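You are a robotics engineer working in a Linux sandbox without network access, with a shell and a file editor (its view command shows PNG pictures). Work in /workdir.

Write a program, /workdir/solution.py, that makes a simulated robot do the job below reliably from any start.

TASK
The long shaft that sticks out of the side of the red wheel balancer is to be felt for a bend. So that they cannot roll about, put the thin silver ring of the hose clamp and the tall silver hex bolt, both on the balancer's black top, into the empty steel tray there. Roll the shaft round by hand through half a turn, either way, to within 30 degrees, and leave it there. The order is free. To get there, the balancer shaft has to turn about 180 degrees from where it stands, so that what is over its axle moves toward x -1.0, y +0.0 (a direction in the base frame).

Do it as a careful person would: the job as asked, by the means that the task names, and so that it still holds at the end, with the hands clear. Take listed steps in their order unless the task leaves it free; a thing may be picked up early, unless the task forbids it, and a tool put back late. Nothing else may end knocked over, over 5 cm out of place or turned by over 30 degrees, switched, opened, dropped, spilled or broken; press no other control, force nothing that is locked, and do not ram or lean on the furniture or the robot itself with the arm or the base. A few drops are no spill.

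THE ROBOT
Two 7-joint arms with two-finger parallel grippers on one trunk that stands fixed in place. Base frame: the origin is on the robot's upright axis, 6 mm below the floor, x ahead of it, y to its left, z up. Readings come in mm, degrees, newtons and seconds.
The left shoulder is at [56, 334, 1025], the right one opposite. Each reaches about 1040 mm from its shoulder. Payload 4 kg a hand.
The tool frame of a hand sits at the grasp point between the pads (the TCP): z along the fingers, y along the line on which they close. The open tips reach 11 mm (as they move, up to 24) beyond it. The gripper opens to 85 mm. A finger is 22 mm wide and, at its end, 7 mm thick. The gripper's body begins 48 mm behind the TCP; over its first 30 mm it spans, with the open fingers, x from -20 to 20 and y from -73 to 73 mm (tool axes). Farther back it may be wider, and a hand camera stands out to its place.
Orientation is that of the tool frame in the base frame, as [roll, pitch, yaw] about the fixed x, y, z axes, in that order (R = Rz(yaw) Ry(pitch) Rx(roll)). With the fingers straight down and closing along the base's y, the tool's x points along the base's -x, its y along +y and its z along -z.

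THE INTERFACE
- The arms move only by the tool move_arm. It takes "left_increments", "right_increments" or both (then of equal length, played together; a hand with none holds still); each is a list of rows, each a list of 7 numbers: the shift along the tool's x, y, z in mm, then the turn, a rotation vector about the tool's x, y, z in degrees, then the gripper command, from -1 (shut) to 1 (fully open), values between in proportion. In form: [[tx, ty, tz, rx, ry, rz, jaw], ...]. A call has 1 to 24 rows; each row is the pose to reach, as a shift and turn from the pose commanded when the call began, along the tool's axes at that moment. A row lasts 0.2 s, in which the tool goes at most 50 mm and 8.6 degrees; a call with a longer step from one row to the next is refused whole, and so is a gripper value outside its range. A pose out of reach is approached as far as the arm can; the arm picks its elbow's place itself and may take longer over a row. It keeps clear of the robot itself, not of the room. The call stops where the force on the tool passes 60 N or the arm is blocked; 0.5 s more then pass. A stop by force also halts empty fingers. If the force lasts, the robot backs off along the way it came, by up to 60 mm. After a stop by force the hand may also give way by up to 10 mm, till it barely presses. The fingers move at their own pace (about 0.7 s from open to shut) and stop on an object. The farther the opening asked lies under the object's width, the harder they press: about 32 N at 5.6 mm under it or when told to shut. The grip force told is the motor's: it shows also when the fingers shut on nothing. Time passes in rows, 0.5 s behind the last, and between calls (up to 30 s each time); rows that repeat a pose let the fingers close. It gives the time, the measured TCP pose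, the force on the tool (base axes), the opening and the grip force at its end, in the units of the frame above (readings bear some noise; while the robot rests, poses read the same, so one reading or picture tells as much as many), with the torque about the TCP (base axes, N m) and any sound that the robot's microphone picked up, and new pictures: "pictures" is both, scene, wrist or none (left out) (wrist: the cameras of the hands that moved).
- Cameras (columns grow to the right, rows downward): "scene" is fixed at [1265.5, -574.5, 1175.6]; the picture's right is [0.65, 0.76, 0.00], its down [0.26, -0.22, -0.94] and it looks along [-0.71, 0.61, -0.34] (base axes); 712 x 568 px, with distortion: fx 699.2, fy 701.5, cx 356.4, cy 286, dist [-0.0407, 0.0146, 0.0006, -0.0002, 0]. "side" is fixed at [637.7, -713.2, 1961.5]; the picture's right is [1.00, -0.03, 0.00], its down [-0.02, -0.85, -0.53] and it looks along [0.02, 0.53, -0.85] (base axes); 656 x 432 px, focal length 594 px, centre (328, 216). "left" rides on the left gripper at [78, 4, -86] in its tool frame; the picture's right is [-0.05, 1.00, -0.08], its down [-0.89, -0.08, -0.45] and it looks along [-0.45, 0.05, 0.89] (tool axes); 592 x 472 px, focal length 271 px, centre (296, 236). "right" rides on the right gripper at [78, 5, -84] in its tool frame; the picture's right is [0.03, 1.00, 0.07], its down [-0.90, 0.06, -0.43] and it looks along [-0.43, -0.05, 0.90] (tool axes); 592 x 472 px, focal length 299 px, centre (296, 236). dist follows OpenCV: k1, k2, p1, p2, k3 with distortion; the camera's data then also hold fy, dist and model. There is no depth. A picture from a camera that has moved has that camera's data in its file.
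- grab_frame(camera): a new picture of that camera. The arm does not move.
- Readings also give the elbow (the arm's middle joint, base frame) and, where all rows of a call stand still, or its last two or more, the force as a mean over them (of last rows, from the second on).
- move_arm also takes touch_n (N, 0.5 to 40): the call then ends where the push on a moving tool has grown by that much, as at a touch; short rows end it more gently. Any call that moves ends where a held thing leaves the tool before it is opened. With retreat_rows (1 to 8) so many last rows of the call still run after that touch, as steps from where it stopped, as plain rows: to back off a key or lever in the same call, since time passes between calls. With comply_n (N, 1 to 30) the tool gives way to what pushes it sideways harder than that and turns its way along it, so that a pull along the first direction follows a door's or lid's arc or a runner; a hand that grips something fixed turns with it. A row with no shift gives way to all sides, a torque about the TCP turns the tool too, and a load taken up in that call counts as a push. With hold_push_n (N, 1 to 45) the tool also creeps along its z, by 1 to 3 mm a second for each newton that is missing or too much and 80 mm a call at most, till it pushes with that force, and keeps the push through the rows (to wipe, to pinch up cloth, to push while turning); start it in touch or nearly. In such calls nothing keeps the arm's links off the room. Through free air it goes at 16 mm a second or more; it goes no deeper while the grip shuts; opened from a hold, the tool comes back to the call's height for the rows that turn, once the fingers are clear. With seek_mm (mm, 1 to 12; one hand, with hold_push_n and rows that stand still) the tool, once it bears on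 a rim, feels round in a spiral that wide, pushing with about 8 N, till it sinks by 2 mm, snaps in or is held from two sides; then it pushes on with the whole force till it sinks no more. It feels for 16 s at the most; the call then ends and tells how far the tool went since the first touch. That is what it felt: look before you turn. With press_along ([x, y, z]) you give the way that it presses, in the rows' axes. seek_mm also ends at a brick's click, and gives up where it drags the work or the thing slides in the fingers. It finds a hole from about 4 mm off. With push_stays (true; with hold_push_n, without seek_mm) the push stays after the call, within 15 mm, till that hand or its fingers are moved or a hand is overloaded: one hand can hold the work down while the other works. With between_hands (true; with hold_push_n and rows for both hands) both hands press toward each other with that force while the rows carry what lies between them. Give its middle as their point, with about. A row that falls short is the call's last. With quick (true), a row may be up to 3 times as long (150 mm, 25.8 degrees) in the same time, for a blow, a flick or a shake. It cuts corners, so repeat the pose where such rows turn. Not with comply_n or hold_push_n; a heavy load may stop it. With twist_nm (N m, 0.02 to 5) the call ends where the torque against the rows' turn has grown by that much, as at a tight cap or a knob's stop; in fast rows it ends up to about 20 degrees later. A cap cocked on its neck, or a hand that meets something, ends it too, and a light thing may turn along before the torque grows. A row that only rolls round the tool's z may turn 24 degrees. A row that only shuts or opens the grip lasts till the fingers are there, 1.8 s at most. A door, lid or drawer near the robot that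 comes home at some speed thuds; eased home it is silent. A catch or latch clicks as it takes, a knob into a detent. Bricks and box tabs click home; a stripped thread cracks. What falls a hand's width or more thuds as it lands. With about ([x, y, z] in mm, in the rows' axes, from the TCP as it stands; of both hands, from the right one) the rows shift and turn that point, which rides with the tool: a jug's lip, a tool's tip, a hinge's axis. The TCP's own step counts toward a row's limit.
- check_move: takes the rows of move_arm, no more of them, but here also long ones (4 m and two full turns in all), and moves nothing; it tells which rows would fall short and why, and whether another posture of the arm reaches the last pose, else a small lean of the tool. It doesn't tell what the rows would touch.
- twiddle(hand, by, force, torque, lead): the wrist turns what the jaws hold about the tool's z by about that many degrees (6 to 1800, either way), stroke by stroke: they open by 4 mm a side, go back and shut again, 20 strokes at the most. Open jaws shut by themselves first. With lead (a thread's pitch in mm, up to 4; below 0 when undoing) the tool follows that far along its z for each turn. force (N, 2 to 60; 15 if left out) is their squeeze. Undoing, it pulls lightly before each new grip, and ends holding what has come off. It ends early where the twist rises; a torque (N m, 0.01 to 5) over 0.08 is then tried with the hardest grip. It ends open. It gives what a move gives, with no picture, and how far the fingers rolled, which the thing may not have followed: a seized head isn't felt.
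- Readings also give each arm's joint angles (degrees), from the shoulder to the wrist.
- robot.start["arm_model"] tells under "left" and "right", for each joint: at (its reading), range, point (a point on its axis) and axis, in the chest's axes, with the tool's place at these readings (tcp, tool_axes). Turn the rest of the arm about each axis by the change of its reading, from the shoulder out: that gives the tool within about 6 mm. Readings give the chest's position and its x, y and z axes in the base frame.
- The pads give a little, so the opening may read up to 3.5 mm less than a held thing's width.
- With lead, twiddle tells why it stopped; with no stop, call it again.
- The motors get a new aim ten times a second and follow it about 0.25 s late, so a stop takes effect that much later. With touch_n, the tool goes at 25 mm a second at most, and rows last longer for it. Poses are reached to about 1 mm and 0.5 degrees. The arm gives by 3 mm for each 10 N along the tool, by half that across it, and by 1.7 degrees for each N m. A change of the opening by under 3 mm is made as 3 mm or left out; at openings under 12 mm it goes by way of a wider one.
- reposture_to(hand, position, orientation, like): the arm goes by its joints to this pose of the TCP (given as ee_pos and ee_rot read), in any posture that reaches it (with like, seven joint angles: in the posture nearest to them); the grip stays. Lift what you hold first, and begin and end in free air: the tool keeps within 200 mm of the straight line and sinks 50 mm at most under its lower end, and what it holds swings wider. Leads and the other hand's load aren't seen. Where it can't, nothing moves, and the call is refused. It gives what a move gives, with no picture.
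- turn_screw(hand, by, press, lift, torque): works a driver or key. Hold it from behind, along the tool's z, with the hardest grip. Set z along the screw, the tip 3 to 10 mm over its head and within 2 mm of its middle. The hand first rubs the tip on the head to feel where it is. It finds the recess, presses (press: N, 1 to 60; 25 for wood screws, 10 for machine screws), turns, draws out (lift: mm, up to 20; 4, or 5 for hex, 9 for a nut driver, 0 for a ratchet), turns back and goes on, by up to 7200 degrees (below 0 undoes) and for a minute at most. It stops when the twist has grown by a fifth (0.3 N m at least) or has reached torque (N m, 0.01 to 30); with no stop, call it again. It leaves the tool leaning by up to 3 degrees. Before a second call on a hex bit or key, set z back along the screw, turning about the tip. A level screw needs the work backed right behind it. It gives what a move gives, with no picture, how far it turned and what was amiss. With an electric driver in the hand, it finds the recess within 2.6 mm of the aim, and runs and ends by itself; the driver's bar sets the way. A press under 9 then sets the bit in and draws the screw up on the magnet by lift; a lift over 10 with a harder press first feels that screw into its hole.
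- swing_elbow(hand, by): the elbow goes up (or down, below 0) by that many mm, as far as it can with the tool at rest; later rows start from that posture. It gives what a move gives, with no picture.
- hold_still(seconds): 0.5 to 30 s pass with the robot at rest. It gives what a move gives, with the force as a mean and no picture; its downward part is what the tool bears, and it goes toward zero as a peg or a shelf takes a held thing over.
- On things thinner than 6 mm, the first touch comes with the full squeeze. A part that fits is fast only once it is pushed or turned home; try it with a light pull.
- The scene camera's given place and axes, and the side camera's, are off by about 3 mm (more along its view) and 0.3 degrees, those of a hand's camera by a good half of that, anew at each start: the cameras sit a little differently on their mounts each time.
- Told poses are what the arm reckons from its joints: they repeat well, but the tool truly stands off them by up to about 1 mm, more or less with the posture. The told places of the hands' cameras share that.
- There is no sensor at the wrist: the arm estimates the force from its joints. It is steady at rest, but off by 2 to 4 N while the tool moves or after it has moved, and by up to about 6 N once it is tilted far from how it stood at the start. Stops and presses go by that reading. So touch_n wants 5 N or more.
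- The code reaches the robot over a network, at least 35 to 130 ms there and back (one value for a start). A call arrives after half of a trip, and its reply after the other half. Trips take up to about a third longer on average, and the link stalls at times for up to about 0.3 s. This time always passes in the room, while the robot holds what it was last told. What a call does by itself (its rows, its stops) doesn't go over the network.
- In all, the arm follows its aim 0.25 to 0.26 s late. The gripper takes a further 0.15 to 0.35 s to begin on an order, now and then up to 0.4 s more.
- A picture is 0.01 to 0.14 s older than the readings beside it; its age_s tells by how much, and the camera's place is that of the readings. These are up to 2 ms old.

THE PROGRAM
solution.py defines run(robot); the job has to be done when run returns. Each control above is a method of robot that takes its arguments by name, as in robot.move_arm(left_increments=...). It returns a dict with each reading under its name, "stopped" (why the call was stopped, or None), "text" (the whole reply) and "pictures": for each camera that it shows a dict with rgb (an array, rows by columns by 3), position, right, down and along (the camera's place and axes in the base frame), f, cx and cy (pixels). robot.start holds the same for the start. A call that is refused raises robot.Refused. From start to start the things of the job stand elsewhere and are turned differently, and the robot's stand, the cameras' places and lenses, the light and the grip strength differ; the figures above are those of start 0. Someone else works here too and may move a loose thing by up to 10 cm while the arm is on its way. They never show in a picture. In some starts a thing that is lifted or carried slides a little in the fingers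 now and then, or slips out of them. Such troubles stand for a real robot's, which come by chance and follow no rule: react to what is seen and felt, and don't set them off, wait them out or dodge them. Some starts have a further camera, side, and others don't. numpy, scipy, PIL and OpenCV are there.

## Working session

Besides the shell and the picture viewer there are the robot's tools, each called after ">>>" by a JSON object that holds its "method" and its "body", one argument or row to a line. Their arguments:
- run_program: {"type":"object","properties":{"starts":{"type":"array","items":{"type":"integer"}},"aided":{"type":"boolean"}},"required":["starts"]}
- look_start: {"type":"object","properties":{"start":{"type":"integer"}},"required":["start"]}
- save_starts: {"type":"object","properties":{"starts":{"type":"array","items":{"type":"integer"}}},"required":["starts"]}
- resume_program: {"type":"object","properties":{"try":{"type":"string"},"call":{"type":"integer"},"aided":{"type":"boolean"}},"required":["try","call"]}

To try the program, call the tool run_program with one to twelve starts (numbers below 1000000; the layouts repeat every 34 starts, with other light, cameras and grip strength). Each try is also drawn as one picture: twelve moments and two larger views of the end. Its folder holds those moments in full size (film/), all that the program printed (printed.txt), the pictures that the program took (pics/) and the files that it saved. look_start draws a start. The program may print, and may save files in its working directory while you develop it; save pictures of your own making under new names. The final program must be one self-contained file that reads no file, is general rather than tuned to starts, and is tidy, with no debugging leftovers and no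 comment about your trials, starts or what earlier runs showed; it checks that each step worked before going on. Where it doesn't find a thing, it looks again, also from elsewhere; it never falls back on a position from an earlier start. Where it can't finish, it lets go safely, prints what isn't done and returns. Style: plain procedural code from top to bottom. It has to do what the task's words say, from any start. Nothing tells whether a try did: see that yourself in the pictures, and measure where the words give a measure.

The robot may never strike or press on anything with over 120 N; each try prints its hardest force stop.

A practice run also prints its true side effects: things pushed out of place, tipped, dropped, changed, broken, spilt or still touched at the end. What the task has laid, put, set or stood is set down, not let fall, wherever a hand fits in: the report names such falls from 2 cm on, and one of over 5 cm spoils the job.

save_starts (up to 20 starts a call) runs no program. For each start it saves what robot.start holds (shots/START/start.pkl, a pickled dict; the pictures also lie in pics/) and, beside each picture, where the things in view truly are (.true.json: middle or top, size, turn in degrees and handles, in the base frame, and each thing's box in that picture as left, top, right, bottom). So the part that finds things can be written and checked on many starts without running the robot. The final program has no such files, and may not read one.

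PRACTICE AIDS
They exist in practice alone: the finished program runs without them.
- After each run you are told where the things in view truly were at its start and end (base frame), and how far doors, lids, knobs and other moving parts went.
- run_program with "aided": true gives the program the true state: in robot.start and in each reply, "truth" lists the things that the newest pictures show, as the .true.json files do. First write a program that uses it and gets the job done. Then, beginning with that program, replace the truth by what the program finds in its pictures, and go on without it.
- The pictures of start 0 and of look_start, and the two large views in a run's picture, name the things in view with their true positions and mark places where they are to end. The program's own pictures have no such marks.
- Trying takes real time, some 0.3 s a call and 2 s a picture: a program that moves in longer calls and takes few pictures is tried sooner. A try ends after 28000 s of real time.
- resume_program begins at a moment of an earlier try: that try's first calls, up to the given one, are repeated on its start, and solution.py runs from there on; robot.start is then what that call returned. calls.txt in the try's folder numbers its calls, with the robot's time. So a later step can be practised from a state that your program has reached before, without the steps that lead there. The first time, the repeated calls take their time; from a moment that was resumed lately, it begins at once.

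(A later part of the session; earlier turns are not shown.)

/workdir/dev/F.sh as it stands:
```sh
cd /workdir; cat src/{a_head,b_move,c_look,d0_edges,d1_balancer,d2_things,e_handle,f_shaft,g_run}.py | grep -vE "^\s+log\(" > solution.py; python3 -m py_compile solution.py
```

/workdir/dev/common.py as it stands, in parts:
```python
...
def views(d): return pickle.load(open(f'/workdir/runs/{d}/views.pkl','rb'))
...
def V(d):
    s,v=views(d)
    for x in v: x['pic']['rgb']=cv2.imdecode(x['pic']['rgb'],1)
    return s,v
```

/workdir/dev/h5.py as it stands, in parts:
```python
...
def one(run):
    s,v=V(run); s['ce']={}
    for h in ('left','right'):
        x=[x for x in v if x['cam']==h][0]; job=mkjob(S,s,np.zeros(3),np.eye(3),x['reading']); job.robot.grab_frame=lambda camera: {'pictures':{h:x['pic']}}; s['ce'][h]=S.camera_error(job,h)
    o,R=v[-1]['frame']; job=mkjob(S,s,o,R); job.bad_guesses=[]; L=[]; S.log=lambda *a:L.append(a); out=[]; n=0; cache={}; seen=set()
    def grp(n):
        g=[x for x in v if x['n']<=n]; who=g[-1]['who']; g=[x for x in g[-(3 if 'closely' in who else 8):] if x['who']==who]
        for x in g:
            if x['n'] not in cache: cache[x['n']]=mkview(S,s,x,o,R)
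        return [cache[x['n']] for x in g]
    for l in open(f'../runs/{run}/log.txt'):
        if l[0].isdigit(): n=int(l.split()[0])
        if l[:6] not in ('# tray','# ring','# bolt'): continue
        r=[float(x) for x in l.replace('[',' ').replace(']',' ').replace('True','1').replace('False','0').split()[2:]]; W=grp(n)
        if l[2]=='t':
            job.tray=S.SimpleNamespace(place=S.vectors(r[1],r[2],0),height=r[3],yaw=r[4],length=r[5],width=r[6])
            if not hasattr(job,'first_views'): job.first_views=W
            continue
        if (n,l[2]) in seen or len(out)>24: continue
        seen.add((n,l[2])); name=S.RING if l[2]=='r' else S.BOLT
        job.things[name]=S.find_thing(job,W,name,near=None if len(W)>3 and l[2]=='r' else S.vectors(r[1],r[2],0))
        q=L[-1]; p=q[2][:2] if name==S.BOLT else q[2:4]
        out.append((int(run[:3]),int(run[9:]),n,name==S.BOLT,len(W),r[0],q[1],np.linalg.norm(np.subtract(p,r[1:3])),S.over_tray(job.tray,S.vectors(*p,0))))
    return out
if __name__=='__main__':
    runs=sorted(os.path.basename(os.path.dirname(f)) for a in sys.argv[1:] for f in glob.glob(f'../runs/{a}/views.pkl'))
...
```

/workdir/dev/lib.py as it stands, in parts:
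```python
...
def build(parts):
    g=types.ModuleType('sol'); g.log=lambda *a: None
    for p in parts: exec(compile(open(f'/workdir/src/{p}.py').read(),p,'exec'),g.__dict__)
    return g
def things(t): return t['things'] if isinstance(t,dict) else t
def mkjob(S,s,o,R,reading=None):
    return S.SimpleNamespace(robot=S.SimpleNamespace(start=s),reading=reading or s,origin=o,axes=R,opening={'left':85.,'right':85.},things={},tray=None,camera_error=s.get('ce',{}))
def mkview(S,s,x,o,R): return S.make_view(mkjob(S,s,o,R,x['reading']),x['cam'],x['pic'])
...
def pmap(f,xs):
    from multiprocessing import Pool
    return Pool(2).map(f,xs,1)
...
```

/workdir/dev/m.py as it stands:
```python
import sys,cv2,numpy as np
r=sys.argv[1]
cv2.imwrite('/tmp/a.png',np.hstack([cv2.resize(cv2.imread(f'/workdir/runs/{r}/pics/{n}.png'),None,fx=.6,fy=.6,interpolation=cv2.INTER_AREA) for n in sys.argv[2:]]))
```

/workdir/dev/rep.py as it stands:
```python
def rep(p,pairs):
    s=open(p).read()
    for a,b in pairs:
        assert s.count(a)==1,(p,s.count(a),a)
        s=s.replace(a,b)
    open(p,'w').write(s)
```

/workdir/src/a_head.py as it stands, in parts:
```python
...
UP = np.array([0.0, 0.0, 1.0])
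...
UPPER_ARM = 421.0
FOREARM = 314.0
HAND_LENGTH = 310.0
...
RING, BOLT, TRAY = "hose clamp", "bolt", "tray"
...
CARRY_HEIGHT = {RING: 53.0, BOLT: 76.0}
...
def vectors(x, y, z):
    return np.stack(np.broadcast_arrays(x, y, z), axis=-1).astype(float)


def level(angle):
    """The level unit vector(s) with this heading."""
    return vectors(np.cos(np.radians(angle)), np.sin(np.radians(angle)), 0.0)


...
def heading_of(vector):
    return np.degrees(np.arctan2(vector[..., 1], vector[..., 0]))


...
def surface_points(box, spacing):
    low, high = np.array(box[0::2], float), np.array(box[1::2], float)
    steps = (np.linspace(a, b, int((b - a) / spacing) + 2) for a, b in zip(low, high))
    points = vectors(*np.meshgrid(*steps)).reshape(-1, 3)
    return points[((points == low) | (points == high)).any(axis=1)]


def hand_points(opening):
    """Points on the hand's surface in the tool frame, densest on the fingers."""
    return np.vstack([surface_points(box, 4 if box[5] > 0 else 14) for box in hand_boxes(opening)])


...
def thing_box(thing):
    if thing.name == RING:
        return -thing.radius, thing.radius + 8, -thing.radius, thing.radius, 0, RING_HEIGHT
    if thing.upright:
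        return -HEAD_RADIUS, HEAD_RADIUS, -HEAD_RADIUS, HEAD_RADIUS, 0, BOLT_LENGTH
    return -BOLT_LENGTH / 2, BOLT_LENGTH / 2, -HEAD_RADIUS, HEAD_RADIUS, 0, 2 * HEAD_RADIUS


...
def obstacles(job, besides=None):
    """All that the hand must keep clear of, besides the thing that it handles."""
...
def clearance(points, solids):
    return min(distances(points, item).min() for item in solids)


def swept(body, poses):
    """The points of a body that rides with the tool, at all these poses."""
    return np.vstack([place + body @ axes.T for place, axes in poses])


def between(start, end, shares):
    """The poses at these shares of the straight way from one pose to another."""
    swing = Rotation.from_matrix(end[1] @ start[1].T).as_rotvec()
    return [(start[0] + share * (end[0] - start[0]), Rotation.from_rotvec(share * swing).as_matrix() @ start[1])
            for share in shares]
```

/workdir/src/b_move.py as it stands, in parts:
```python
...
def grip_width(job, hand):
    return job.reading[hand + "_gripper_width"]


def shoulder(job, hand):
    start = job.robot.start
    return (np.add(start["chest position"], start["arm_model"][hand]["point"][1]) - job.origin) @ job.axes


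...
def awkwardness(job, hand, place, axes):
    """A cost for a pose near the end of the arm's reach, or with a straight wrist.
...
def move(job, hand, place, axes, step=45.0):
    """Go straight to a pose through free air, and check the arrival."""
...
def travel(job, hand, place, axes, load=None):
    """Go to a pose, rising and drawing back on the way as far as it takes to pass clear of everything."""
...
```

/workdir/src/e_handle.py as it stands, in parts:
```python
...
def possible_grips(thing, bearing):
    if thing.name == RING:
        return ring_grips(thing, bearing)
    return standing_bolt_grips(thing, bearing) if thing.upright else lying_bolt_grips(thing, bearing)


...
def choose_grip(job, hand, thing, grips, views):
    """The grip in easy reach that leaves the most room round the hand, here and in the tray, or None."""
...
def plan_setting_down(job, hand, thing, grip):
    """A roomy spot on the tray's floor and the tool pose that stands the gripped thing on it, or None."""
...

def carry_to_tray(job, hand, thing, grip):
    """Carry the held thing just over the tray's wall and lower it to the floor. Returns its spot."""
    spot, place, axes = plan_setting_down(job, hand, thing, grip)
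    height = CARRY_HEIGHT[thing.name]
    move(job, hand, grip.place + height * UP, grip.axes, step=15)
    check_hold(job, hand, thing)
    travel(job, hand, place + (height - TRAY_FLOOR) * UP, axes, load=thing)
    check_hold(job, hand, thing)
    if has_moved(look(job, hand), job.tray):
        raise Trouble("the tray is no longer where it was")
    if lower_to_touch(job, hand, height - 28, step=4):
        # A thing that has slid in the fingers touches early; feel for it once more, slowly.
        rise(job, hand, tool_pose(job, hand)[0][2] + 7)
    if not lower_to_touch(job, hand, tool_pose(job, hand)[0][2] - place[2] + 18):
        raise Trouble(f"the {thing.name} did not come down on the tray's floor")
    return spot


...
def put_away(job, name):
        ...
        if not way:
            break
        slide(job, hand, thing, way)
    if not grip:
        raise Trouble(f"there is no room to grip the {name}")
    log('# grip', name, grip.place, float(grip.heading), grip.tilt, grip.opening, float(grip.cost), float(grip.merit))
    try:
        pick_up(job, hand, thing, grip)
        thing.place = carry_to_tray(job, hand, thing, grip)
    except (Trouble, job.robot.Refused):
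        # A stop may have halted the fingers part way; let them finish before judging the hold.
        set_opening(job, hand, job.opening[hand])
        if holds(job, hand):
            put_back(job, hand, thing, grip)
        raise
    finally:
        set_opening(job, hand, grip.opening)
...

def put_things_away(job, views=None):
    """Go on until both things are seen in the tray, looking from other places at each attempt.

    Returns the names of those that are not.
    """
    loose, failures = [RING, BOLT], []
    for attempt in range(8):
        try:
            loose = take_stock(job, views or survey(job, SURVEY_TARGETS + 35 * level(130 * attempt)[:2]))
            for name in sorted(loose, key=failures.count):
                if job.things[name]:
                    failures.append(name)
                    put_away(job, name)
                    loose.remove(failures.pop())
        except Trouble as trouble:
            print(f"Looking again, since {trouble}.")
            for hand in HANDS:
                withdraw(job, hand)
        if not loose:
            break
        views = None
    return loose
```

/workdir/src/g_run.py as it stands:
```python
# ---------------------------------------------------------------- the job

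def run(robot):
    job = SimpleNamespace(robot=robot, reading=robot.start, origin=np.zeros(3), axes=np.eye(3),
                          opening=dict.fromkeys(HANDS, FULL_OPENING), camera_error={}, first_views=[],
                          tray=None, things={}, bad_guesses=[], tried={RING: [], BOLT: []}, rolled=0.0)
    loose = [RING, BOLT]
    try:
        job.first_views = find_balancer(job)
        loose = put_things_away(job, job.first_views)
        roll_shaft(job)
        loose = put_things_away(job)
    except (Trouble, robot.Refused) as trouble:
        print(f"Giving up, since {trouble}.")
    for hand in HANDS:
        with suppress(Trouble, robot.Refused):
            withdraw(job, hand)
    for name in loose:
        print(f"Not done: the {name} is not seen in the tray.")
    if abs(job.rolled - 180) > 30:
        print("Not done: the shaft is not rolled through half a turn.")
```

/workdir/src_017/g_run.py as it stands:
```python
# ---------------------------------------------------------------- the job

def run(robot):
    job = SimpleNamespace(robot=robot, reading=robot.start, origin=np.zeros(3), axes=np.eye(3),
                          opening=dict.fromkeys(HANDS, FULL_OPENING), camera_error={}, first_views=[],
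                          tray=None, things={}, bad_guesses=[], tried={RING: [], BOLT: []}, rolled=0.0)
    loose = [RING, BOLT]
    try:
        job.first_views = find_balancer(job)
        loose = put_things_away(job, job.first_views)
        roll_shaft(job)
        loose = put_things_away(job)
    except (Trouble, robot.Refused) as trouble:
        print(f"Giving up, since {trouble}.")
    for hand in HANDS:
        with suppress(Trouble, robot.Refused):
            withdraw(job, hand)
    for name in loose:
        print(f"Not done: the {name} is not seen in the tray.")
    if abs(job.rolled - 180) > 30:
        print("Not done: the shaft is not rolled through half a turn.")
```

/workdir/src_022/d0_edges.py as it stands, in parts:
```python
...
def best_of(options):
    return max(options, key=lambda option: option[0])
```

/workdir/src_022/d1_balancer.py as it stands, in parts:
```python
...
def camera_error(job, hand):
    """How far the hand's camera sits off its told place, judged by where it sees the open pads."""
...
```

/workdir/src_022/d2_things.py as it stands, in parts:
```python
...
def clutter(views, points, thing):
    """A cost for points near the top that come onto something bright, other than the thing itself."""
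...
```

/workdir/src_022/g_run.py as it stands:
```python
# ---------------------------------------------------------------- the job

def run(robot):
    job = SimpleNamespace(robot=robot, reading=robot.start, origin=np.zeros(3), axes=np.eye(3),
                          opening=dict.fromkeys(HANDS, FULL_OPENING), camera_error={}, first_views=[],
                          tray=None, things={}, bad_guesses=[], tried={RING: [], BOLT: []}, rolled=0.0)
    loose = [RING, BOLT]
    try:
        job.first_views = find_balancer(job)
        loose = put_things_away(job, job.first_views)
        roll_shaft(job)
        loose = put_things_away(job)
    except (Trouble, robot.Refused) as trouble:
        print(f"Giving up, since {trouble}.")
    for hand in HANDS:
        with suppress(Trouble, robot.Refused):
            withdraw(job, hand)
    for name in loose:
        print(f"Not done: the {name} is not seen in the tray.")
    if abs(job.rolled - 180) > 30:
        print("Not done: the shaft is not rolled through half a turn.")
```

View /tmp/a.png

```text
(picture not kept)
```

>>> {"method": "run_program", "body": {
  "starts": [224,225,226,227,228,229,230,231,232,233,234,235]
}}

```text
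start 224: the program ran to its end; ended at 336 s after 152 calls; force stops 0; side effects: none; picture: runs/023_start224/film.png
truly, at the start (base frame, mm): hose clamp middle [770.0, 233.0, 760.0], turned -8.0 degrees; parts tray middle [622.0, 124.0, 770.0], turned 93.0 degrees; M12 x 50 hex bolt middle [873.0, 84.0, 782.0], turned -151.0 degrees; balancer shaft middle [676.0, -292.0, 667.0], turned to -0.0 degrees (shut 0.0, open 360.0); wheel weight middle [611.0, 277.0, 760.0], turned 2.0 degrees; wheel weight middle [611.0, 328.0, 760.0], turned -9.0 degrees; wheel weight middle [628.0, 369.0, 760.0], turned 6.0 degrees
truly, at the end (base frame, mm): hose clamp middle [648.0, 62.0, 764.0], turned -58.0 degrees; parts tray middle [622.0, 124.0, 770.0], turned 93.0 degrees; M12 x 50 hex bolt middle [638.0, 183.0, 786.0], turned -174.0 degrees; balancer shaft middle [676.0, -292.0, 667.0], turned to 186.0 degrees (shut 0.0, open 360.0); wheel weight middle [611.0, 328.0, 760.0], turned -9.0 degrees; wheel weight middle [611.0, 277.0, 760.0], turned 2.0 degrees; wheel weight middle [628.0, 369.0, 760.0], turned 6.0 degrees; wheel weight middle [628.0, 431.0, 760.0], turned -1.0 degrees
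truly, parts that move: balancer shaft turns from 0 (shut) to 360 (open) degrees: -0 at the start, -0 to 186 on the way, 186 at the end; balancer spin button slides from 0 (shut) to 4 (open) mm: -0 at the start, -0 to -0 on the way, -0 at the end

start 225: the program ran to its end; ended at 295 s after 136 calls; force stops 0; side effects: none; picture: runs/023_start225/film.png
truly, at the start (base frame, mm): hose clamp middle [642.0, 498.0, 766.0], turned -173.0 degrees; parts tray middle [647.0, 206.0, 776.0], turned 76.0 degrees; M12 x 50 hex bolt middle [864.0, 219.0, 788.0], turned -12.0 degrees; balancer shaft middle [701.0, -213.0, 673.0], turned to -0.0 degrees (shut 0.0, open 360.0); wheel weight middle [556.0, 386.0, 766.0], turned 7.0 degrees; wheel weight middle [558.0, 438.0, 766.0], turned -5.0 degrees; wheel weight middle [563.0, 485.0, 766.0], turned 9.0 degrees; wheel weight middle [547.0, 535.0, 766.0], turned 1.0 degrees
truly, at the end (base frame, mm): hose clamp middle [656.0, 254.0, 770.0], turned -147.0 degrees; parts tray middle [647.0, 206.0, 776.0], turned 76.0 degrees; M12 x 50 hex bolt middle [651.0, 152.0, 792.0], turned 23.0 degrees; balancer shaft middle [701.0, -213.0, 672.0], turned to 184.2 degrees (shut 0.0, open 360.0); wheel weight middle [556.0, 386.0, 766.0], turned 7.0 degrees; wheel weight middle [558.0, 438.0, 766.0], turned -5.0 degrees; wheel weight middle [563.0, 485.0, 766.0], turned 9.0 degrees; wheel weight middle [547.0, 535.0, 766.0], turned 1.0 degrees
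truly, parts that move: balancer shaft turns from 0 (shut) to 360 (open) degrees: -0 at the start, -0 to 184.2 on the way, 184.2 at the end; balancer calibrate button slides from 0 (shut) to 4 (open) mm: -0 at the start, -0 to -0 on the way, -0 at the end; balancer spin button slides from 0 (shut) to 4 (open) mm: -0 at the start, -0 to -0 on the way, -0 at the end; balancer mode switch turns from 0 (shut) to 90 (open) degrees: 0 at the start, 0 to 0 on the way, 0 at the end; balancer power switch turns from 0 (shut) to 90 (open) degrees: -0 at the start, -0 to -0 on the way, -0 at the end

start 226: the program ran to its end; ended at 298 s after 140 calls; force stops 0; side effects: none; picture: runs/023_start226/film.png
truly, at the start (base frame, mm): hose clamp middle [641.0, 520.0, 765.0], turned -154.0 degrees; parts tray middle [626.0, 220.0, 777.0], turned 111.0 degrees; M12 x 50 hex bolt middle [869.0, 83.0, 788.0], turned -18.0 degrees; balancer shaft middle [651.0, -204.0, 672.0], turned to -0.0 degrees (shut 0.0, open 360.0); wheel weight middle [526.0, 392.0, 765.0], turned 1.0 degrees; wheel weight middle [540.0, 439.0, 765.0], turned -6.0 degrees; wheel weight middle [536.0, 483.0, 765.0], turned 6.0 degrees; wheel weight middle [540.0, 540.0, 766.0], turned 4.0 degrees
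truly, at the end (base frame, mm): hose clamp middle [629.0, 251.0, 769.0], turned 175.0 degrees; parts tray middle [626.0, 220.0, 777.0], turned 111.0 degrees; M12 x 50 hex bolt middle [645.0, 173.0, 792.0], turned -56.0 degrees; balancer shaft middle [651.0, -204.0, 672.0], turned to 184.5 degrees (shut 0.0, open 360.0); wheel weight middle [526.0, 392.0, 765.0], turned 1.0 degrees; wheel weight middle [540.0, 439.0, 765.0], turned -6.0 degrees; wheel weight middle [536.0, 483.0, 765.0], turned 6.0 degrees; wheel weight middle [540.0, 540.0, 766.0], turned 4.0 degrees
truly, parts that move: balancer shaft turns from 0 (shut) to 360 (open) degrees: -0 at the start, -0 to 184.5 on the way, 184.5 at the end; balancer calibrate button slides from 0 (shut) to 4 (open) mm: -0 at the start, -0 to -0 on the way, -0 at the end; balancer spin button slides from 0 (shut) to 4 (open) mm: -0 at the start, -0 to -0 on the way, -0 at the end; balancer mode switch turns from 0 (shut) to 90 (open) degrees: 0 at the start, 0 to 0 on the way, 0 at the end; balancer power switch turns from 0 (shut) to 90 (open) degrees: -0 at the start, -0 to -0 on the way, -0 at the end

start 227: the program ran to its end; ended at 299 s after 138 calls; force stops 0; side effects: none; picture: runs/023_start227/film.png
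truly, at the start (base frame, mm): hose clamp middle [853.0, 151.0, 761.0], turned 23.0 degrees; parts tray middle [708.0, 77.0, 772.0], turned 102.0 degrees; M12 x 50 hex bolt middle [955.0, 188.0, 784.0], turned 27.0 degrees; balancer shaft middle [656.0, -300.0, 668.0], turned to -0.0 degrees (shut 0.0, open 360.0); wheel weight middle [633.0, 263.0, 762.0], turned 1.0 degrees; wheel weight middle [648.0, 323.0, 762.0], turned -12.0 degrees; wheel weight middle [676.0, 362.0, 761.0], turned 3.0 degrees; wheel weight middle [671.0, 423.0, 761.0], turned 2.0 degrees
truly, at the end (base frame, mm): hose clamp middle [741.0, 31.0, 765.0], turned -9.0 degrees; parts tray middle [708.0, 77.0, 772.0], turned 102.0 degrees; M12 x 50 hex bolt middle [698.0, 128.0, 788.0], turned 23.0 degrees; balancer shaft middle [656.0, -300.0, 668.0], turned to 185.8 degrees (shut 0.0, open 360.0); wheel weight middle [633.0, 263.0, 762.0], turned 1.0 degrees; wheel weight middle [648.0, 323.0, 762.0], turned -12.0 degrees; wheel weight middle [676.0, 362.0, 761.0], turned 3.0 degrees; wheel weight middle [671.0, 423.0, 761.0], turned 2.0 degrees
truly, parts that move: balancer shaft turns from 0 (shut) to 360 (open) degrees: -0 at the start, -0 to 185.8 on the way, 185.8 at the end; balancer calibrate button slides from 0 (shut) to 4 (open) mm: -0 at the start, -0 to -0 on the way, -0 at the end; balancer spin button slides from 0 (shut) to 4 (open) mm: -0 at the start, -0 to -0 on the way, -0 at the end

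start 228: the program ran to its end; ended at 319 s after 142 calls; force stops 0; side effects: none; picture: runs/023_start228/film.png
truly, at the start (base frame, mm): hose clamp middle [757.0, 289.0, 771.0], turned -1.0 degrees; parts tray middle [609.0, 300.0, 782.0], turned 87.0 degrees; M12 x 50 hex bolt middle [927.0, 265.0, 794.0], turned -35.0 degrees; balancer shaft middle [559.0, -153.0, 679.0], turned to -0.0 degrees (shut 0.0, open 360.0); wheel weight middle [536.0, 479.0, 772.0], turned -1.0 degrees; wheel weight middle [566.0, 531.0, 773.0], turned -17.0 degrees; wheel weight middle [555.0, 583.0, 772.0], turned -3.0 degrees; wheel weight middle [579.0, 621.0, 772.0], turned -7.0 degrees; pin punch middle [734.0, 130.0, 771.0], turned 5.0 degrees
truly, at the end (base frame, mm): hose clamp middle [611.0, 247.0, 775.0], turned -45.0 degrees; parts tray middle [609.0, 300.0, 782.0], turned 87.0 degrees; M12 x 50 hex bolt middle [631.0, 348.0, 798.0], turned 2.0 degrees; balancer shaft middle [559.0, -153.0, 679.0], turned to 184.9 degrees (shut 0.0, open 360.0); wheel weight middle [536.0, 479.0, 772.0], turned -1.0 degrees; wheel weight middle [566.0, 531.0, 773.0], turned -17.0 degrees; wheel weight middle [555.0, 583.0, 772.0], turned -3.0 degrees; wheel weight middle [579.0, 621.0, 772.0], turned -7.0 degrees
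truly, parts that move: balancer shaft turns from 0 (shut) to 360 (open) degrees: -0 at the start, -0 to 184.9 on the way, 184.9 at the end; balancer calibrate button slides from 0 (shut) to 4 (open) mm: -0 at the start, -0 to -0 on the way, -0 at the end; balancer spin button slides from 0 (shut) to 4 (open) mm: -0 at the start, -0 to -0 on the way, -0 at the end; balancer mode switch turns from 0 (shut) to 90 (open) degrees: 0 at the start, 0 to 0 on the way, 0 at the end; balancer power switch turns from 0 (shut) to 90 (open) degrees: -0 at the start, -0 to -0 on the way, -0 at the end

start 229: the program ran to its end; ended at 391 s after 187 calls; force stops 0; side effects: none; picture: runs/023_start229/film.png
truly, at the start (base frame, mm): hose clamp middle [574.0, 218.0, 775.0], turned 47.0 degrees; parts tray middle [711.0, 161.0, 787.0], turned 101.0 degrees; M12 x 50 hex bolt middle [932.0, 33.0, 798.0], turned 86.0 degrees; balancer shaft middle [665.0, -237.0, 683.0], turned to -0.0 degrees (shut 0.0, open 360.0); wheel weight middle [633.0, 332.0, 776.0], turned -1.0 degrees; wheel weight middle [657.0, 381.0, 776.0], turned -12.0 degrees
truly, at the end (base frame, mm): hose clamp middle [731.0, 138.0, 779.0], turned 71.0 degrees; parts tray middle [741.0, 160.0, 787.0], turned 101.0 degrees; M12 x 50 hex bolt middle [750.0, 216.0, 802.0], turned 145.0 degrees; balancer shaft middle [665.0, -237.0, 682.0], turned to 170.5 degrees (shut 0.0, open 360.0); wheel weight middle [633.0, 332.0, 776.0], turned -1.0 degrees; wheel weight middle [657.0, 381.0, 776.0], turned -12.0 degrees; wheel weight middle [663.0, 426.0, 776.0], turned 7.0 degrees; wheel weight middle [671.0, 481.0, 776.0], turned 3.0 degrees
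truly, parts that move: balancer shaft turns from 0 (shut) to 360 (open) degrees: -0 at the start, -0 to 170.5 on the way, 170.5 at the end
Looking again, since the tray is no longer where it was.

start 230: the program ran to its end; ended at 306 s after 138 calls; force stops 0; side effects: none; picture: runs/023_start230/film.png
truly, at the start (base frame, mm): hose clamp middle [634.0, 421.0, 764.0], turned 28.0 degrees; parts tray middle [650.0, 138.0, 775.0], turned 93.0 degrees; M12 x 50 hex bolt middle [954.0, 216.0, 787.0], turned 116.0 degrees; balancer shaft middle [674.0, -292.0, 671.0], turned to -0.0 degrees (shut 0.0, open 360.0); wheel weight middle [572.0, 348.0, 765.0], turned -11.0 degrees; wheel weight middle [565.0, 293.0, 764.0], turned 8.0 degrees; wheel weight middle [567.0, 397.0, 765.0], turned 5.0 degrees; wheel weight middle [565.0, 448.0, 764.0], turned -1.0 degrees; pin punch middle [790.0, 12.0, 763.0], turned 19.0 degrees
truly, at the end (base frame, mm): hose clamp middle [658.0, 83.0, 768.0], turned -48.0 degrees; parts tray middle [650.0, 138.0, 775.0], turned 93.0 degrees; M12 x 50 hex bolt middle [651.0, 165.0, 791.0], turned 97.0 degrees; balancer shaft middle [674.0, -292.0, 671.0], turned to 183.3 degrees (shut 0.0, open 360.0); wheel weight middle [572.0, 348.0, 765.0], turned -11.0 degrees; wheel weight middle [565.0, 293.0, 764.0], turned 8.0 degrees; wheel weight middle [567.0, 397.0, 765.0], turned 5.0 degrees; wheel weight middle [565.0, 448.0, 764.0], turned -1.0 degrees
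truly, parts that move: balancer shaft turns from 0 (shut) to 360 (open) degrees: -0 at the start, -0 to 183.3 on the way, 183.3 at the end; balancer calibrate button slides from 0 (shut) to 4 (open) mm: -0 at the start, -0 to -0 on the way, -0 at the end; balancer spin button slides from 0 (shut) to 4 (open) mm: -0 at the start, -0 to -0 on the way, -0 at the end; balancer mode switch turns from 0 (shut) to 90 (open) degrees: 0 at the start, 0 to 0 on the way, 0 at the end; balancer power switch turns from 0 (shut) to 90 (open) degrees: -0 at the start, -0 to -0 on the way, -0 at the end

start 231: the program ran to its end; ended at 335 s after 151 calls; force stops 0; side effects: none; picture: runs/023_start231/film.png
truly, at the start (base frame, mm): hose clamp middle [678.0, 454.0, 771.0], turned 70.0 degrees; parts tray middle [652.0, 132.0, 783.0], turned 110.0 degrees; M12 x 50 hex bolt middle [954.0, 261.0, 794.0], turned 138.0 degrees; balancer shaft middle [714.0, -262.0, 678.0], turned to -0.0 degrees (shut 0.0, open 360.0); wheel weight middle [537.0, 437.0, 772.0], turned 6.0 degrees
truly, at the end (base frame, mm): hose clamp middle [675.0, 86.0, 775.0], turned 2.0 degrees; parts tray middle [652.0, 132.0, 783.0], turned 110.0 degrees; M12 x 50 hex bolt middle [644.0, 157.0, 798.0], turned 141.0 degrees; balancer shaft middle [714.0, -262.0, 678.0], turned to 183.5 degrees (shut 0.0, open 360.0); wheel weight middle [536.0, 287.0, 772.0], turned 9.0 degrees; wheel weight middle [553.0, 333.0, 772.0], turned 1.0 degrees; wheel weight middle [543.0, 389.0, 772.0], turned 5.0 degrees; wheel weight middle [537.0, 437.0, 772.0], turned 6.0 degrees
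truly, parts that move: balancer shaft turns from 0 (shut) to 360 (open) degrees: -0 at the start, -0 to 183.5 on the way, 183.5 at the end; balancer calibrate button slides from 0 (shut) to 4 (open) mm: -0 at the start, -0 to -0 on the way, -0 at the end; balancer mode switch turns from 0 (shut) to 90 (open) degrees: 0 at the start, 0 to 0 on the way, 0 at the end; balancer spin button slides from 0 (shut) to 4 (open) mm: -0 at the start, -0 to -0 on the way, -0 at the end; balancer power switch turns from 0 (shut) to 90 (open) degrees: 0 at the start, 0 to 0 on the way, 0 at the end

start 232: the program ran to its end; ended at 1157 s after 485 calls; force stops 0; side effects: none; picture: runs/023_start232/film.png
truly, at the start (base frame, mm): hose clamp middle [713.0, 238.0, 774.0], turned -131.0 degrees; parts tray middle [665.0, 64.0, 785.0], turned 94.0 degrees; M12 x 50 hex bolt middle [986.0, 18.0, 797.0], turned 122.0 degrees; balancer shaft middle [685.0, -394.0, 681.0], turned to -0.0 degrees (shut 0.0, open 360.0); wheel weight middle [575.0, 237.0, 774.0], turned 9.0 degrees; wheel weight middle [595.0, 287.0, 774.0], turned -9.0 degrees; wheel weight middle [606.0, 326.0, 774.0], turned 2.0 degrees; wheel weight middle [604.0, 374.0, 774.0], turned -3.0 degrees
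truly, at the end (base frame, mm): hose clamp middle [675.0, 92.0, 778.0], turned -169.0 degrees; parts tray middle [665.0, 64.0, 785.0], turned 94.0 degrees; M12 x 50 hex bolt middle [1048.0, -2.0, 775.0], turned -97.0 degrees; balancer shaft middle [685.0, -394.0, 681.0], turned to 185.9 degrees (shut 0.0, open 360.0); wheel weight middle [595.0, 287.0, 774.0], turned -9.0 degrees; wheel weight middle [606.0, 326.0, 774.0], turned 2.0 degrees; wheel weight middle [575.0, 237.0, 774.0], turned 9.0 degrees; wheel weight middle [604.0, 374.0, 774.0], turned -3.0 degrees
truly, parts that move: balancer shaft turns from 0 (shut) to 360 (open) degrees: -0 at the start, -0 to 185.9 on the way, 185.9 at the end; balancer calibrate button slides from 0 (shut) to 4 (open) mm: -0 at the start, -0 to -0 on the way, -0 at the end; balancer mode switch turns from 0 (shut) to 90 (open) degrees: 0 at the start, 0 to 0 on the way, 0 at the end; balancer spin button slides from 0 (shut) to 4 (open) mm: -0 at the start, -0 to -0 on the way, -0 at the end; balancer power switch turns from 0 (shut) to 90 (open) degrees: 0 at the start, 0 to 0 on the way, 0 at the end
Looking again, since the left arm stopped in row 9 (left hand): the held thing left the tool; the commanded pose is now the measured one.
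Looking again, since there is no room to grip the bolt.
Looking again, since there is no room to grip the bolt.
Looking again, since there is no room to grip the bolt.
Looking again, since there is no room to grip the bolt.
Looking again, since there is no room to grip the bolt.
Looking again, since there is no room to grip the bolt.
Looking again, since there is no room to grip the bolt.
Looking again, since there is no room to grip the bolt.
Looking again, since there is no room to grip the bolt.
Looking again, since there is no room to grip the bolt.
Looking again, since there is no room to grip the bolt.
Looking again, since there is no room to grip the bolt.
Looking again, since there is no room to grip the bolt.
Looking again, since there is no room to grip the bolt.
Looking again, since there is no room to grip the bolt.
Not done: the bolt is not seen in the tray.

start 233: the program ran to its end; ended at 341 s after 155 calls; force stops 0; side effects: none; picture: runs/023_start233/film.png
truly, at the start (base frame, mm): hose clamp middle [560.0, 376.0, 761.0], turned 33.0 degrees; parts tray middle [717.0, 32.0, 771.0], turned 106.0 degrees; M12 x 50 hex bolt middle [816.0, 158.0, 784.0], turned -49.0 degrees; balancer shaft middle [729.0, -366.0, 668.0], turned to -0.0 degrees (shut 0.0, open 360.0); wheel weight middle [615.0, 287.0, 762.0], turned 11.0 degrees; wheel weight middle [629.0, 246.0, 761.0], turned -7.0 degrees; wheel weight middle [615.0, 334.0, 761.0], turned 2.0 degrees; wheel weight middle [630.0, 193.0, 761.0], turned 4.0 degrees
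truly, at the end (base frame, mm): hose clamp middle [714.0, 55.0, 765.0], turned -25.0 degrees; parts tray middle [717.0, 32.0, 771.0], turned 106.0 degrees; M12 x 50 hex bolt middle [714.0, -22.0, 787.0], turned -89.0 degrees; balancer shaft middle [729.0, -366.0, 668.0], turned to 184.8 degrees (shut 0.0, open 360.0); wheel weight middle [615.0, 334.0, 761.0], turned 2.0 degrees; wheel weight middle [615.0, 287.0, 762.0], turned 11.0 degrees; wheel weight middle [629.0, 246.0, 761.0], turned -7.0 degrees; wheel weight middle [630.0, 193.0, 761.0], turned 4.0 degrees
truly, parts that move: balancer shaft turns from 0 (shut) to 360 (open) degrees: -0 at the start, -0 to 184.8 on the way, 184.8 at the end; balancer power switch turns from 0 (shut) to 90 (open) degrees: 0 at the start, 0 to 0 on the way, 0 at the end

start 234: the program ran to its end; ended at 417 s after 204 calls; force stops 0; side effects: none; picture: runs/023_start234/film.png
truly, at the start (base frame, mm): hose clamp middle [718.0, 407.0, 775.0], turned -113.0 degrees; parts tray middle [673.0, 114.0, 785.0], turned 70.0 degrees; M12 x 50 hex bolt middle [903.0, 47.0, 798.0], turned -127.0 degrees; balancer shaft middle [651.0, -336.0, 682.0], turned to -0.0 degrees (shut 0.0, open 360.0); wheel weight middle [612.0, 291.0, 775.0], turned -4.0 degrees; wheel weight middle [633.0, 334.0, 776.0], turned -13.0 degrees; wheel weight middle [641.0, 384.0, 775.0], turned 2.0 degrees; wheel weight middle [645.0, 435.0, 775.0], turned -9.0 degrees
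truly, at the end (base frame, mm): hose clamp middle [687.0, 159.0, 778.0], turned -151.0 degrees; parts tray middle [673.0, 114.0, 785.0], turned 70.0 degrees; M12 x 50 hex bolt middle [672.0, 57.0, 801.0], turned 175.0 degrees; balancer shaft middle [651.0, -336.0, 682.0], turned to 185.1 degrees (shut 0.0, open 360.0); wheel weight middle [612.0, 291.0, 775.0], turned -4.0 degrees; wheel weight middle [633.0, 334.0, 776.0], turned -13.0 degrees; wheel weight middle [641.0, 384.0, 775.0], turned 2.0 degrees; wheel weight middle [645.0, 435.0, 775.0], turned -9.0 degrees
truly, parts that move: balancer shaft turns from 0 (shut) to 360 (open) degrees: -0 at the start, -0 to 185.2 on the way, 185.1 at the end; balancer calibrate button slides from 0 (shut) to 4 (open) mm: -0 at the start, -0 to -0 on the way, -0 at the end; balancer mode switch turns from 0 (shut) to 90 (open) degrees: 0 at the start, 0 to 0 on the way, 0 at the end; balancer spin button slides from 0 (shut) to 4 (open) mm: -0 at the start, -0 to -0 on the way, -0 at the end; balancer power switch turns from 0 (shut) to 90 (open) degrees: 0 at the start, 0 to 0 on the way, 0 at the end
Looking again, since the fingers did not come down on the hose clamp.
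Looking again, since the left arm stopped in row 7 (left hand): the held thing left the tool; the commanded pose is now the measured one.

start 235: the program ran to its end; ended at 305 s after 143 calls; force stops 0; side effects: none; picture: runs/023_start235/film.png
truly, at the start (base frame, mm): hose clamp middle [625.0, 370.0, 764.0], turned -24.0 degrees; parts tray middle [633.0, 194.0, 776.0], turned 113.0 degrees; M12 x 50 hex bolt middle [815.0, 225.0, 787.0], turned -140.0 degrees; balancer shaft middle [674.0, -213.0, 671.0], turned to -0.0 degrees (shut 0.0, open 360.0); wheel weight middle [514.0, 372.0, 764.0], turned 9.0 degrees; wheel weight middle [536.0, 424.0, 764.0], turned -4.0 degrees; wheel weight middle [537.0, 469.0, 764.0], turned 10.0 degrees; wheel weight middle [543.0, 519.0, 765.0], turned 2.0 degrees; pin punch middle [787.0, 58.0, 763.0], turned -17.0 degrees
truly, at the end (base frame, mm): hose clamp middle [678.0, 151.0, 768.0], turned -5.0 degrees; parts tray middle [633.0, 194.0, 776.0], turned 113.0 degrees; M12 x 50 hex bolt middle [630.0, 254.0, 791.0], turned -170.0 degrees; balancer shaft middle [674.0, -213.0, 671.0], turned to 185.5 degrees (shut 0.0, open 360.0); wheel weight middle [514.0, 372.0, 764.0], turned 9.0 degrees; wheel weight middle [536.0, 424.0, 764.0], turned -4.0 degrees; wheel weight middle [537.0, 469.0, 764.0], turned 10.0 degrees; wheel weight middle [543.0, 519.0, 765.0], turned 2.0 degrees
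truly, parts that move: balancer shaft turns from 0 (shut) to 360 (open) degrees: -0 at the start, -0 to 185.5 on the way, 185.5 at the end; balancer calibrate button slides from 0 (shut) to 4 (open) mm: -0 at the start, -0 to -0 on the way, -0 at the end; balancer spin button slides from 0 (shut) to 4 (open) mm: -0 at the start, -0 to -0 on the way, -0 at the end; balancer mode switch turns from 0 (shut) to 90 (open) degrees: 0 at the start, 0 to 0 on the way, 0 at the end; balancer power switch turns from 0 (shut) to 90 (open) degrees: 0 at the start, 0 to 0 on the way, 0 at the end
```

```bash
cd /workdir && md5sum solution.py; python3 -c "
import numpy as np
for y in (334,-334): print(np.linalg.norm(np.array([1048,-2,775])-[56,y,1025]).round(), np.linalg.norm(np.array([986,18,775])-[56,y,1025]).round())"; ls runs/023_start232/pics/*.png | sed 's/.*\///; s/.png//' | sed -n 24,42p | tr '\n' ' '; python3 dev/m.py 023_start232 $(ls runs/023_start232/pics/*.png | sed 's/.*\///; s/.png//' | sed -n '29p;35p;39p')
```

```text
60da3f3abfe7c9303172b3ad32532e8c  solution.py
1077.0 1014.0
1076.0 1025.0
062_left 064_left 068_left 070_left 074_left 078_left 089_left 091_left 094_left 096_left 098_left 100_left 103_left 105_left 109_left 111_left 113_left 118_left 120_left 
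```

View /tmp/a.png

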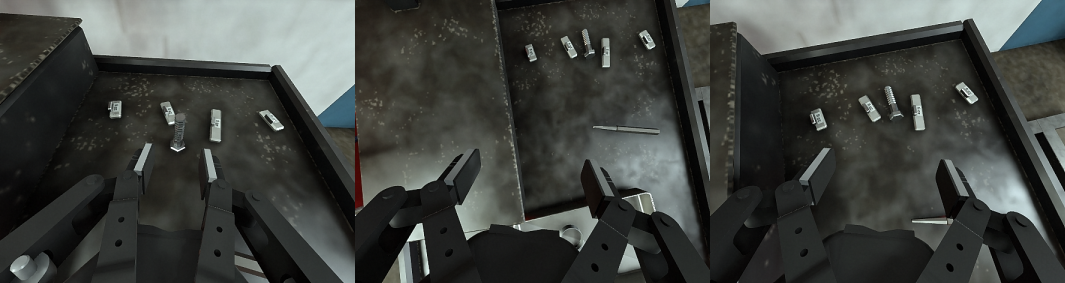

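```bash
cd /workdir && python3 - <<'E'
import sys; sys.path.insert(0,'dev')
from rep import rep
rep('src/e_handle.py',[('''def carry_to_tray(job, hand, thing, grip):''','''def plan_lift(job, hand, thing, grip, views):
    """Where to lift the held thing: the ring straight up; the bolt, which can roll, toward open ground in reach."""
    start = grip.place, grip.axes
    above = grip.place + CARRY_HEIGHT[thing.name] * UP
    if thing.name == RING:
        return above
    solids = obstacles(job, thing)
    body = np.vstack([hand_points(grip_width(job, hand)), thing.in_hand])
    margin = min(clearance(swept(body, [start]), solids), 12) - 1

    def openness(place):
        spare = UPPER_ARM + FOREARM + HAND_LENGTH - np.linalg.norm(place - shoulder(job, hand))
        return min(clearance(place, solids), 80) + min(spare, 110)

    options = [(openness(thing.place), above)]
    for length, heading in product((35, 70), range(0, 360, 15)):
        shift = length * level(heading)
        way = between(start, (above + shift, grip.axes), np.linspace(0, 1, 7))
        if awkwardness(job, hand, *way[-1]) < np.inf and clearance(swept(body, way), solids) > margin:
            brushed = clutter(views, swept(thing.in_hand, way[1:2]), thing)
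            options.append((openness(thing.place + shift) - length / 5 - 5 * brushed, above + shift))
    return best_of(options)[1]


def carry_to_tray(job, hand, thing, grip, views):'''),
('move(job, hand, grip.place + height * UP, grip.axes, step=15)','move(job, hand, plan_lift(job, hand, thing, grip, views), grip.axes, step=15)'),
('thing.place = carry_to_tray(job, hand, thing, grip)','thing.place = carry_to_tray(job, hand, thing, grip, views)'),
('def put_things_away(job, views=None):','def put_things_away(job, attempts, views=None):'),
('for attempt in range(8):','for attempt in range(attempts):')])
rep('src/g_run.py',[('put_things_away(job, job.first_views)','put_things_away(job, attempts=8, views=job.first_views)'),('put_things_away(job)','put_things_away(job, attempts=3)')])
E
cd dev; cat > h6.py <<'E'
# plan_lift on the logged standing-bolt grips of dev runs
from lib import *
S=build(['a_head','b_move','c_look','d0_edges','d1_balancer','d2_things','e_handle'])
def one(run):
    s,v=V(run); s['ce']={}
    for h in ('left','right'):
        x=[x for x in v if x['cam']==h][0]; job=mkjob(S,s,np.zeros(3),np.eye(3),x['reading']); job.robot.grab_frame=lambda camera: {'pictures':{h:x['pic']}}; s['ce'][h]=S.camera_error(job,h)
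    o,R=v[-1]['frame']; job=mkjob(S,s,o,R,dict(s)); job.tried={S.BOLT:[]}; n=0
    for l in open(f'../runs/{run}/log.txt'):
        if l[0].isdigit(): n=int(l.split()[0])
        if l.startswith('# grip bolt'): break
        if l[:6] not in ('# tray','# bolt'): continue
        r=[float(x) for x in l.replace('[',' ').replace(']',' ').replace('True','1').replace('False','0').split()[2:]]
        if l[2]=='t': job.tray=S.SimpleNamespace(place=S.vectors(r[1],r[2],0),height=r[3],yaw=r[4],length=r[5],width=r[6])
        else: b=job.things[S.BOLT]=S.SimpleNamespace(name=S.BOLT,place=S.vectors(r[1],r[2],0),yaw=r[4],upright=r[5]>0)
    G=[x for x in v if x['n']<=n][-3:]; W=[mkview(S,s,x,o,R) for x in G]; h=G[0]['cam']
    g=S.choose_grip(job,h,b,S.possible_grips(b,S.heading_of(b.place-S.shoulder(job,h))),W)
    b.in_hand=(b.place+S.surface_points(S.thing_box(b),8)-g.place)@g.axes; job.reading[h+'_gripper_width']=11; t=time.time()
    p=S.plan_lift(job,h,b,g,W); t=time.time()-t; d=(p-g.place)*(1,1,0); sol=S.obstacles(job,b)
    spot,place,axes=S.plan_setting_down(job,h,b,g); job.opening[h]=0; moves=[]
    tp,mv,at=S.tool_pose,S.move,S.is_at; S.tool_pose=lambda *a:(p,g.axes); S.move=lambda j,h,pl,ax,step:moves.append(round(pl[2]-p[2])); S.is_at=lambda *a:False
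    try: S.travel(job,h,place+72*S.UP,axes,load=b)
    except S.Trouble: moves='NOWAY'
    S.tool_pose,S.move,S.is_at=tp,mv,at
    f=lambda q:(round(S.clearance(q,sol)),round(np.linalg.norm(q-S.shoulder(job,h))))
    return int(run[9:])%34,b.place[:2].astype(int),g.tilt,d[:2].astype(int),f(b.place),f(b.place+d),'awk%.0f'%S.awkwardness(job,h,p,g.axes),moves[0],'%.1fs'%t
if __name__=='__main__':
    for r in pmap(one,sorted(os.path.basename(os.path.dirname(f)) for f in glob.glob('../runs/01[4-7]_*/views.pkl'))): print(*r)
E
export OMP_NUM_THREADS=1; time python3 h6.py
```

```text
multiprocessing.pool.RemoteTraceback: 
"""
Traceback (most recent call last):
  File "/workdir/dev/h6.py", line 17, in one
    g=S.choose_grip(job,h,b,S.possible_grips(b,S.heading_of(b.place-S.shoulder(job,h))),W)
                          ^
UnboundLocalError: cannot access local variable 'b' where it is not associated with a value
"""

The above exception was the direct cause of the following exception:

Traceback (most recent call last):
  File "/workdir/dev/h6.py", line 28, in <module>
    for r in pmap(one,sorted(os.path.basename(os.path.dirname(f)) for f in glob.glob('../runs/01[4-7]_*/views.pkl'))): print(*r)
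             ~~~~^^^^^^^^^^^^^^^^^^^^^^^^^^^^^^^^^^^^^^^^^^^^^^^^^^^^^^^^^^^^^^^^^^^^^^^^^^^^^^^^^^^^^^^^^^^^^^^^^^^^
  File "/workdir/dev/lib.py", line 24, in pmap
    return Pool(2).map(f,xs,1)
           ~~~~~~~~~~~^^^^^^^^
UnboundLocalError: cannot access local variable 'b' where it is not associated with a value

real	0m56.036s
user	1m35.940s
sys	0m1.690s
```

```bash
cd /workdir/dev; grep -L '# grip bolt' ../runs/01[4-7]_*/log.txt; sed -i "s#glob.glob('../runs/01\[4-7\]_\*/views.pkl'))#glob.glob('../runs/01[4-7]_*/log.txt') if '\# grip bolt' in open(f).read())#" h6.py; export OMP_NUM_THREADS=1; time python3 h6.py 2>&1 | tail -36
```

```text
multiprocessing.pool.RemoteTraceback: 
"""
Traceback (most recent call last):
  File "/workdir/dev/h6.py", line 17, in one
    g=S.choose_grip(job,h,b,S.possible_grips(b,S.heading_of(b.place-S.shoulder(job,h))),W)
                          ^
UnboundLocalError: cannot access local variable 'b' where it is not associated with a value
"""

The above exception was the direct cause of the following exception:

Traceback (most recent call last):
  File "/workdir/dev/h6.py", line 28, in <module>
    for r in pmap(one,sorted(os.path.basename(os.path.dirname(f)) for f in glob.glob('../runs/01[4-7]_*/log.txt') if '# grip bolt' in open(f).read())): print(*r)
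             ~~~~^^^^^^^^^^^^^^^^^^^^^^^^^^^^^^^^^^^^^^^^^^^^^^^^^^^^^^^^^^^^^^^^^^^^^^^^^^^^^^^^^^^^^^^^^^^^^^^^^^^^^^^^^^^^^^^^^^^^^^^^^^^^^^^^^^^^^
  File "/workdir/dev/lib.py", line 24, in pmap
    return Pool(2).map(f,xs,1)
           ~~~~~~~~~~~^^^^^^^^
UnboundLocalError: cannot access local variable 'b' where it is not associated with a value
real	0m53.753s
user	1m36.116s
sys	0m1.155s
```

```bash
cd /workdir/dev; grep -L '^# bolt' ../runs/01[4-7]_*/log.txt; sed -i "s/if '# grip bolt' in open/if '# bolt' in open/" h6.py; export OMP_NUM_THREADS=1; time python3 h6.py 2>&1 | tail -34 | cut -c1-120
```

```text
../runs/014_start170/log.txt
../runs/014_start171/log.txt
"""
Traceback (most recent call last):
  File "/workdir/dev/h6.py", line 5, in one
    s,v=V(run); s['ce']={}
        ~^^^^^
  File "/workdir/dev/common.py", line 43, in V
    s,v=views(d)
        ~~~~~^^^
  File "/workdir/dev/common.py", line 34, in views
    def views(d): return pickle.load(open(f'/workdir/runs/{d}/views.pkl','rb'))
                                     ~~~~^^^^^^^^^^^^^^^^^^^^^^^^^^^^^^^^^^^^^
FileNotFoundError: [Errno 2] No such file or directory: '/workdir/runs/015_start174/views.pkl'
"""

The above exception was the direct cause of the following exception:

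Traceback (most recent call last):
  File "/workdir/dev/h6.py", line 28, in <module>
    for r in pmap(one,sorted(os.path.basename(os.path.dirname(f)) for f in glob.glob('../runs/01[4-7]_*/log.txt') if '# 
             ~~~~^^^^^^^^^^^^^^^^^^^^^^^^^^^^^^^^^^^^^^^^^^^^^^^^^^^^^^^^^^^^^^^^^^^^^^^^^^^^^^^^^^^^^^^^^^^^^^^^^^^^^^^
  File "/workdir/dev/lib.py", line 24, in pmap
    return Pool(2).map(f,xs,1)
           ~~~~~~~~~~~^^^^^^^^
FileNotFoundError: [Errno 2] No such file or directory: '/workdir/runs/015_start174/views.pkl'
real	0m51.140s
user	1m31.400s
sys	0m1.031s
```

```bash
cd /workdir/dev; sed -i '$d' h6.py; echo "    for r in pmap(one,sorted(os.path.basename(os.path.dirname(f)) for f in glob.glob('../runs/01[5-7]_*/views.pkl'))): print(*r)" >> h6.py; export OMP_NUM_THREADS=1; python3 h6.py 2>&1 | tail -32 | cut -c1-100
```

```text
2 [310 520] 55 [-49 -49] (32, 817) (82, 759) awk0 0 0.7s
3 [280 369] 45 [-30  17] (134, 968) (104, 935) awk4 0 0.4s
5 [279 413] 45 [-30  17] (140, 966) (122, 934) awk5 0 0.5s
6 [171 454] 30 [0 0] (99, 869) (99, 869) awk1 0 0.7s
8 [206 411] 35 [0 0] (142, 916) (142, 916) awk3 0 0.5s
9 [197 497] 60 [-24 -24] (56, 934) (80, 915) awk3 0 0.4s
10 [186 406] 40 [0 0] (64, 938) (64, 938) awk3 0 0.5s
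11 [238 410] 35 [0 0] (142, 927) (142, 927) awk4 0 0.4s
12 [301 448] 45 [-33   9] (105, 974) (96, 941) awk5 0 0.4s
13 [160 459] 5 [0 0] (94, 594) (94, 594) awk0 0 0.9s
14 [170 414] 30 [30 17] (62, 873) (97, 898) awk5 0 0.6s
15 [248 276] 35 [24 24] (59, 905) (84, 921) awk4 0 0.6s
16 [264 384] 45 [-33   9] (145, 972) (112, 939) awk5 0 0.4s
17 [265 387] 40 [0 0] (141, 942) (141, 942) awk4 0 0.5s
18 [249 504] 65 [-17 -30] (48, 944) (79, 934) awk4 0 0.4s
19 [181 497] 50 [ -9 -33] (56, 861) (89, 860) awk2 0 0.7s
20 [204 361] 35 [0 0] (144, 896) (144, 896) awk1 0 0.8s
21 [202 404] 25 [0 0] (131, 848) (131, 848) awk2 0 0.7s
22 [231 265] 35 [ 9 33] (48, 891) (81, 889) awk1 0 0.7s
23 [263 497] 65 [-24 -24] (56, 946) (81, 925) awk1 0 0.6s
24 [317 445] 50 [0 0] (108, 909) (108, 909) awk1 0 0.7s
25 [253 271] 45 [-17  30] (54, 958) (84, 934) awk4 0 0.5s
26 [300 484] 65 [-30 -17] (69, 944) (86, 919) awk0 0 0.7s
27 [298 480] 60 [-33  -9] (72, 936) (82, 906) awk0 0 0.7s
28 [302 399] 65 [-67  18] (154, 1013) (135, 946) awk4 0 0.5s
29 [143 499] 45 [ 24 -24] (52, 822) (72, 852) awk4 0 0.6s
30 [220 390] 40 [0 0] (162, 929) (162, 929) awk3 0 0.6s
31 [179 412] 20 [0 0] (92, 811) (92, 811) awk0 0 0.7s
32 [128 452] 20 [35  0] (60, 785) (93, 817) awk1 0 0.8s
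33 [272 523] 25 [-35 -60] (30, 689) (90, 650) awk0 0 0.8s
4 [258 429] 35 [0 0] (124, 894) (124, 894) awk1 0 0.7s
7 [181 463] 25 [0 0] (90, 825) (90, 825) awk0 0 0.8s
```

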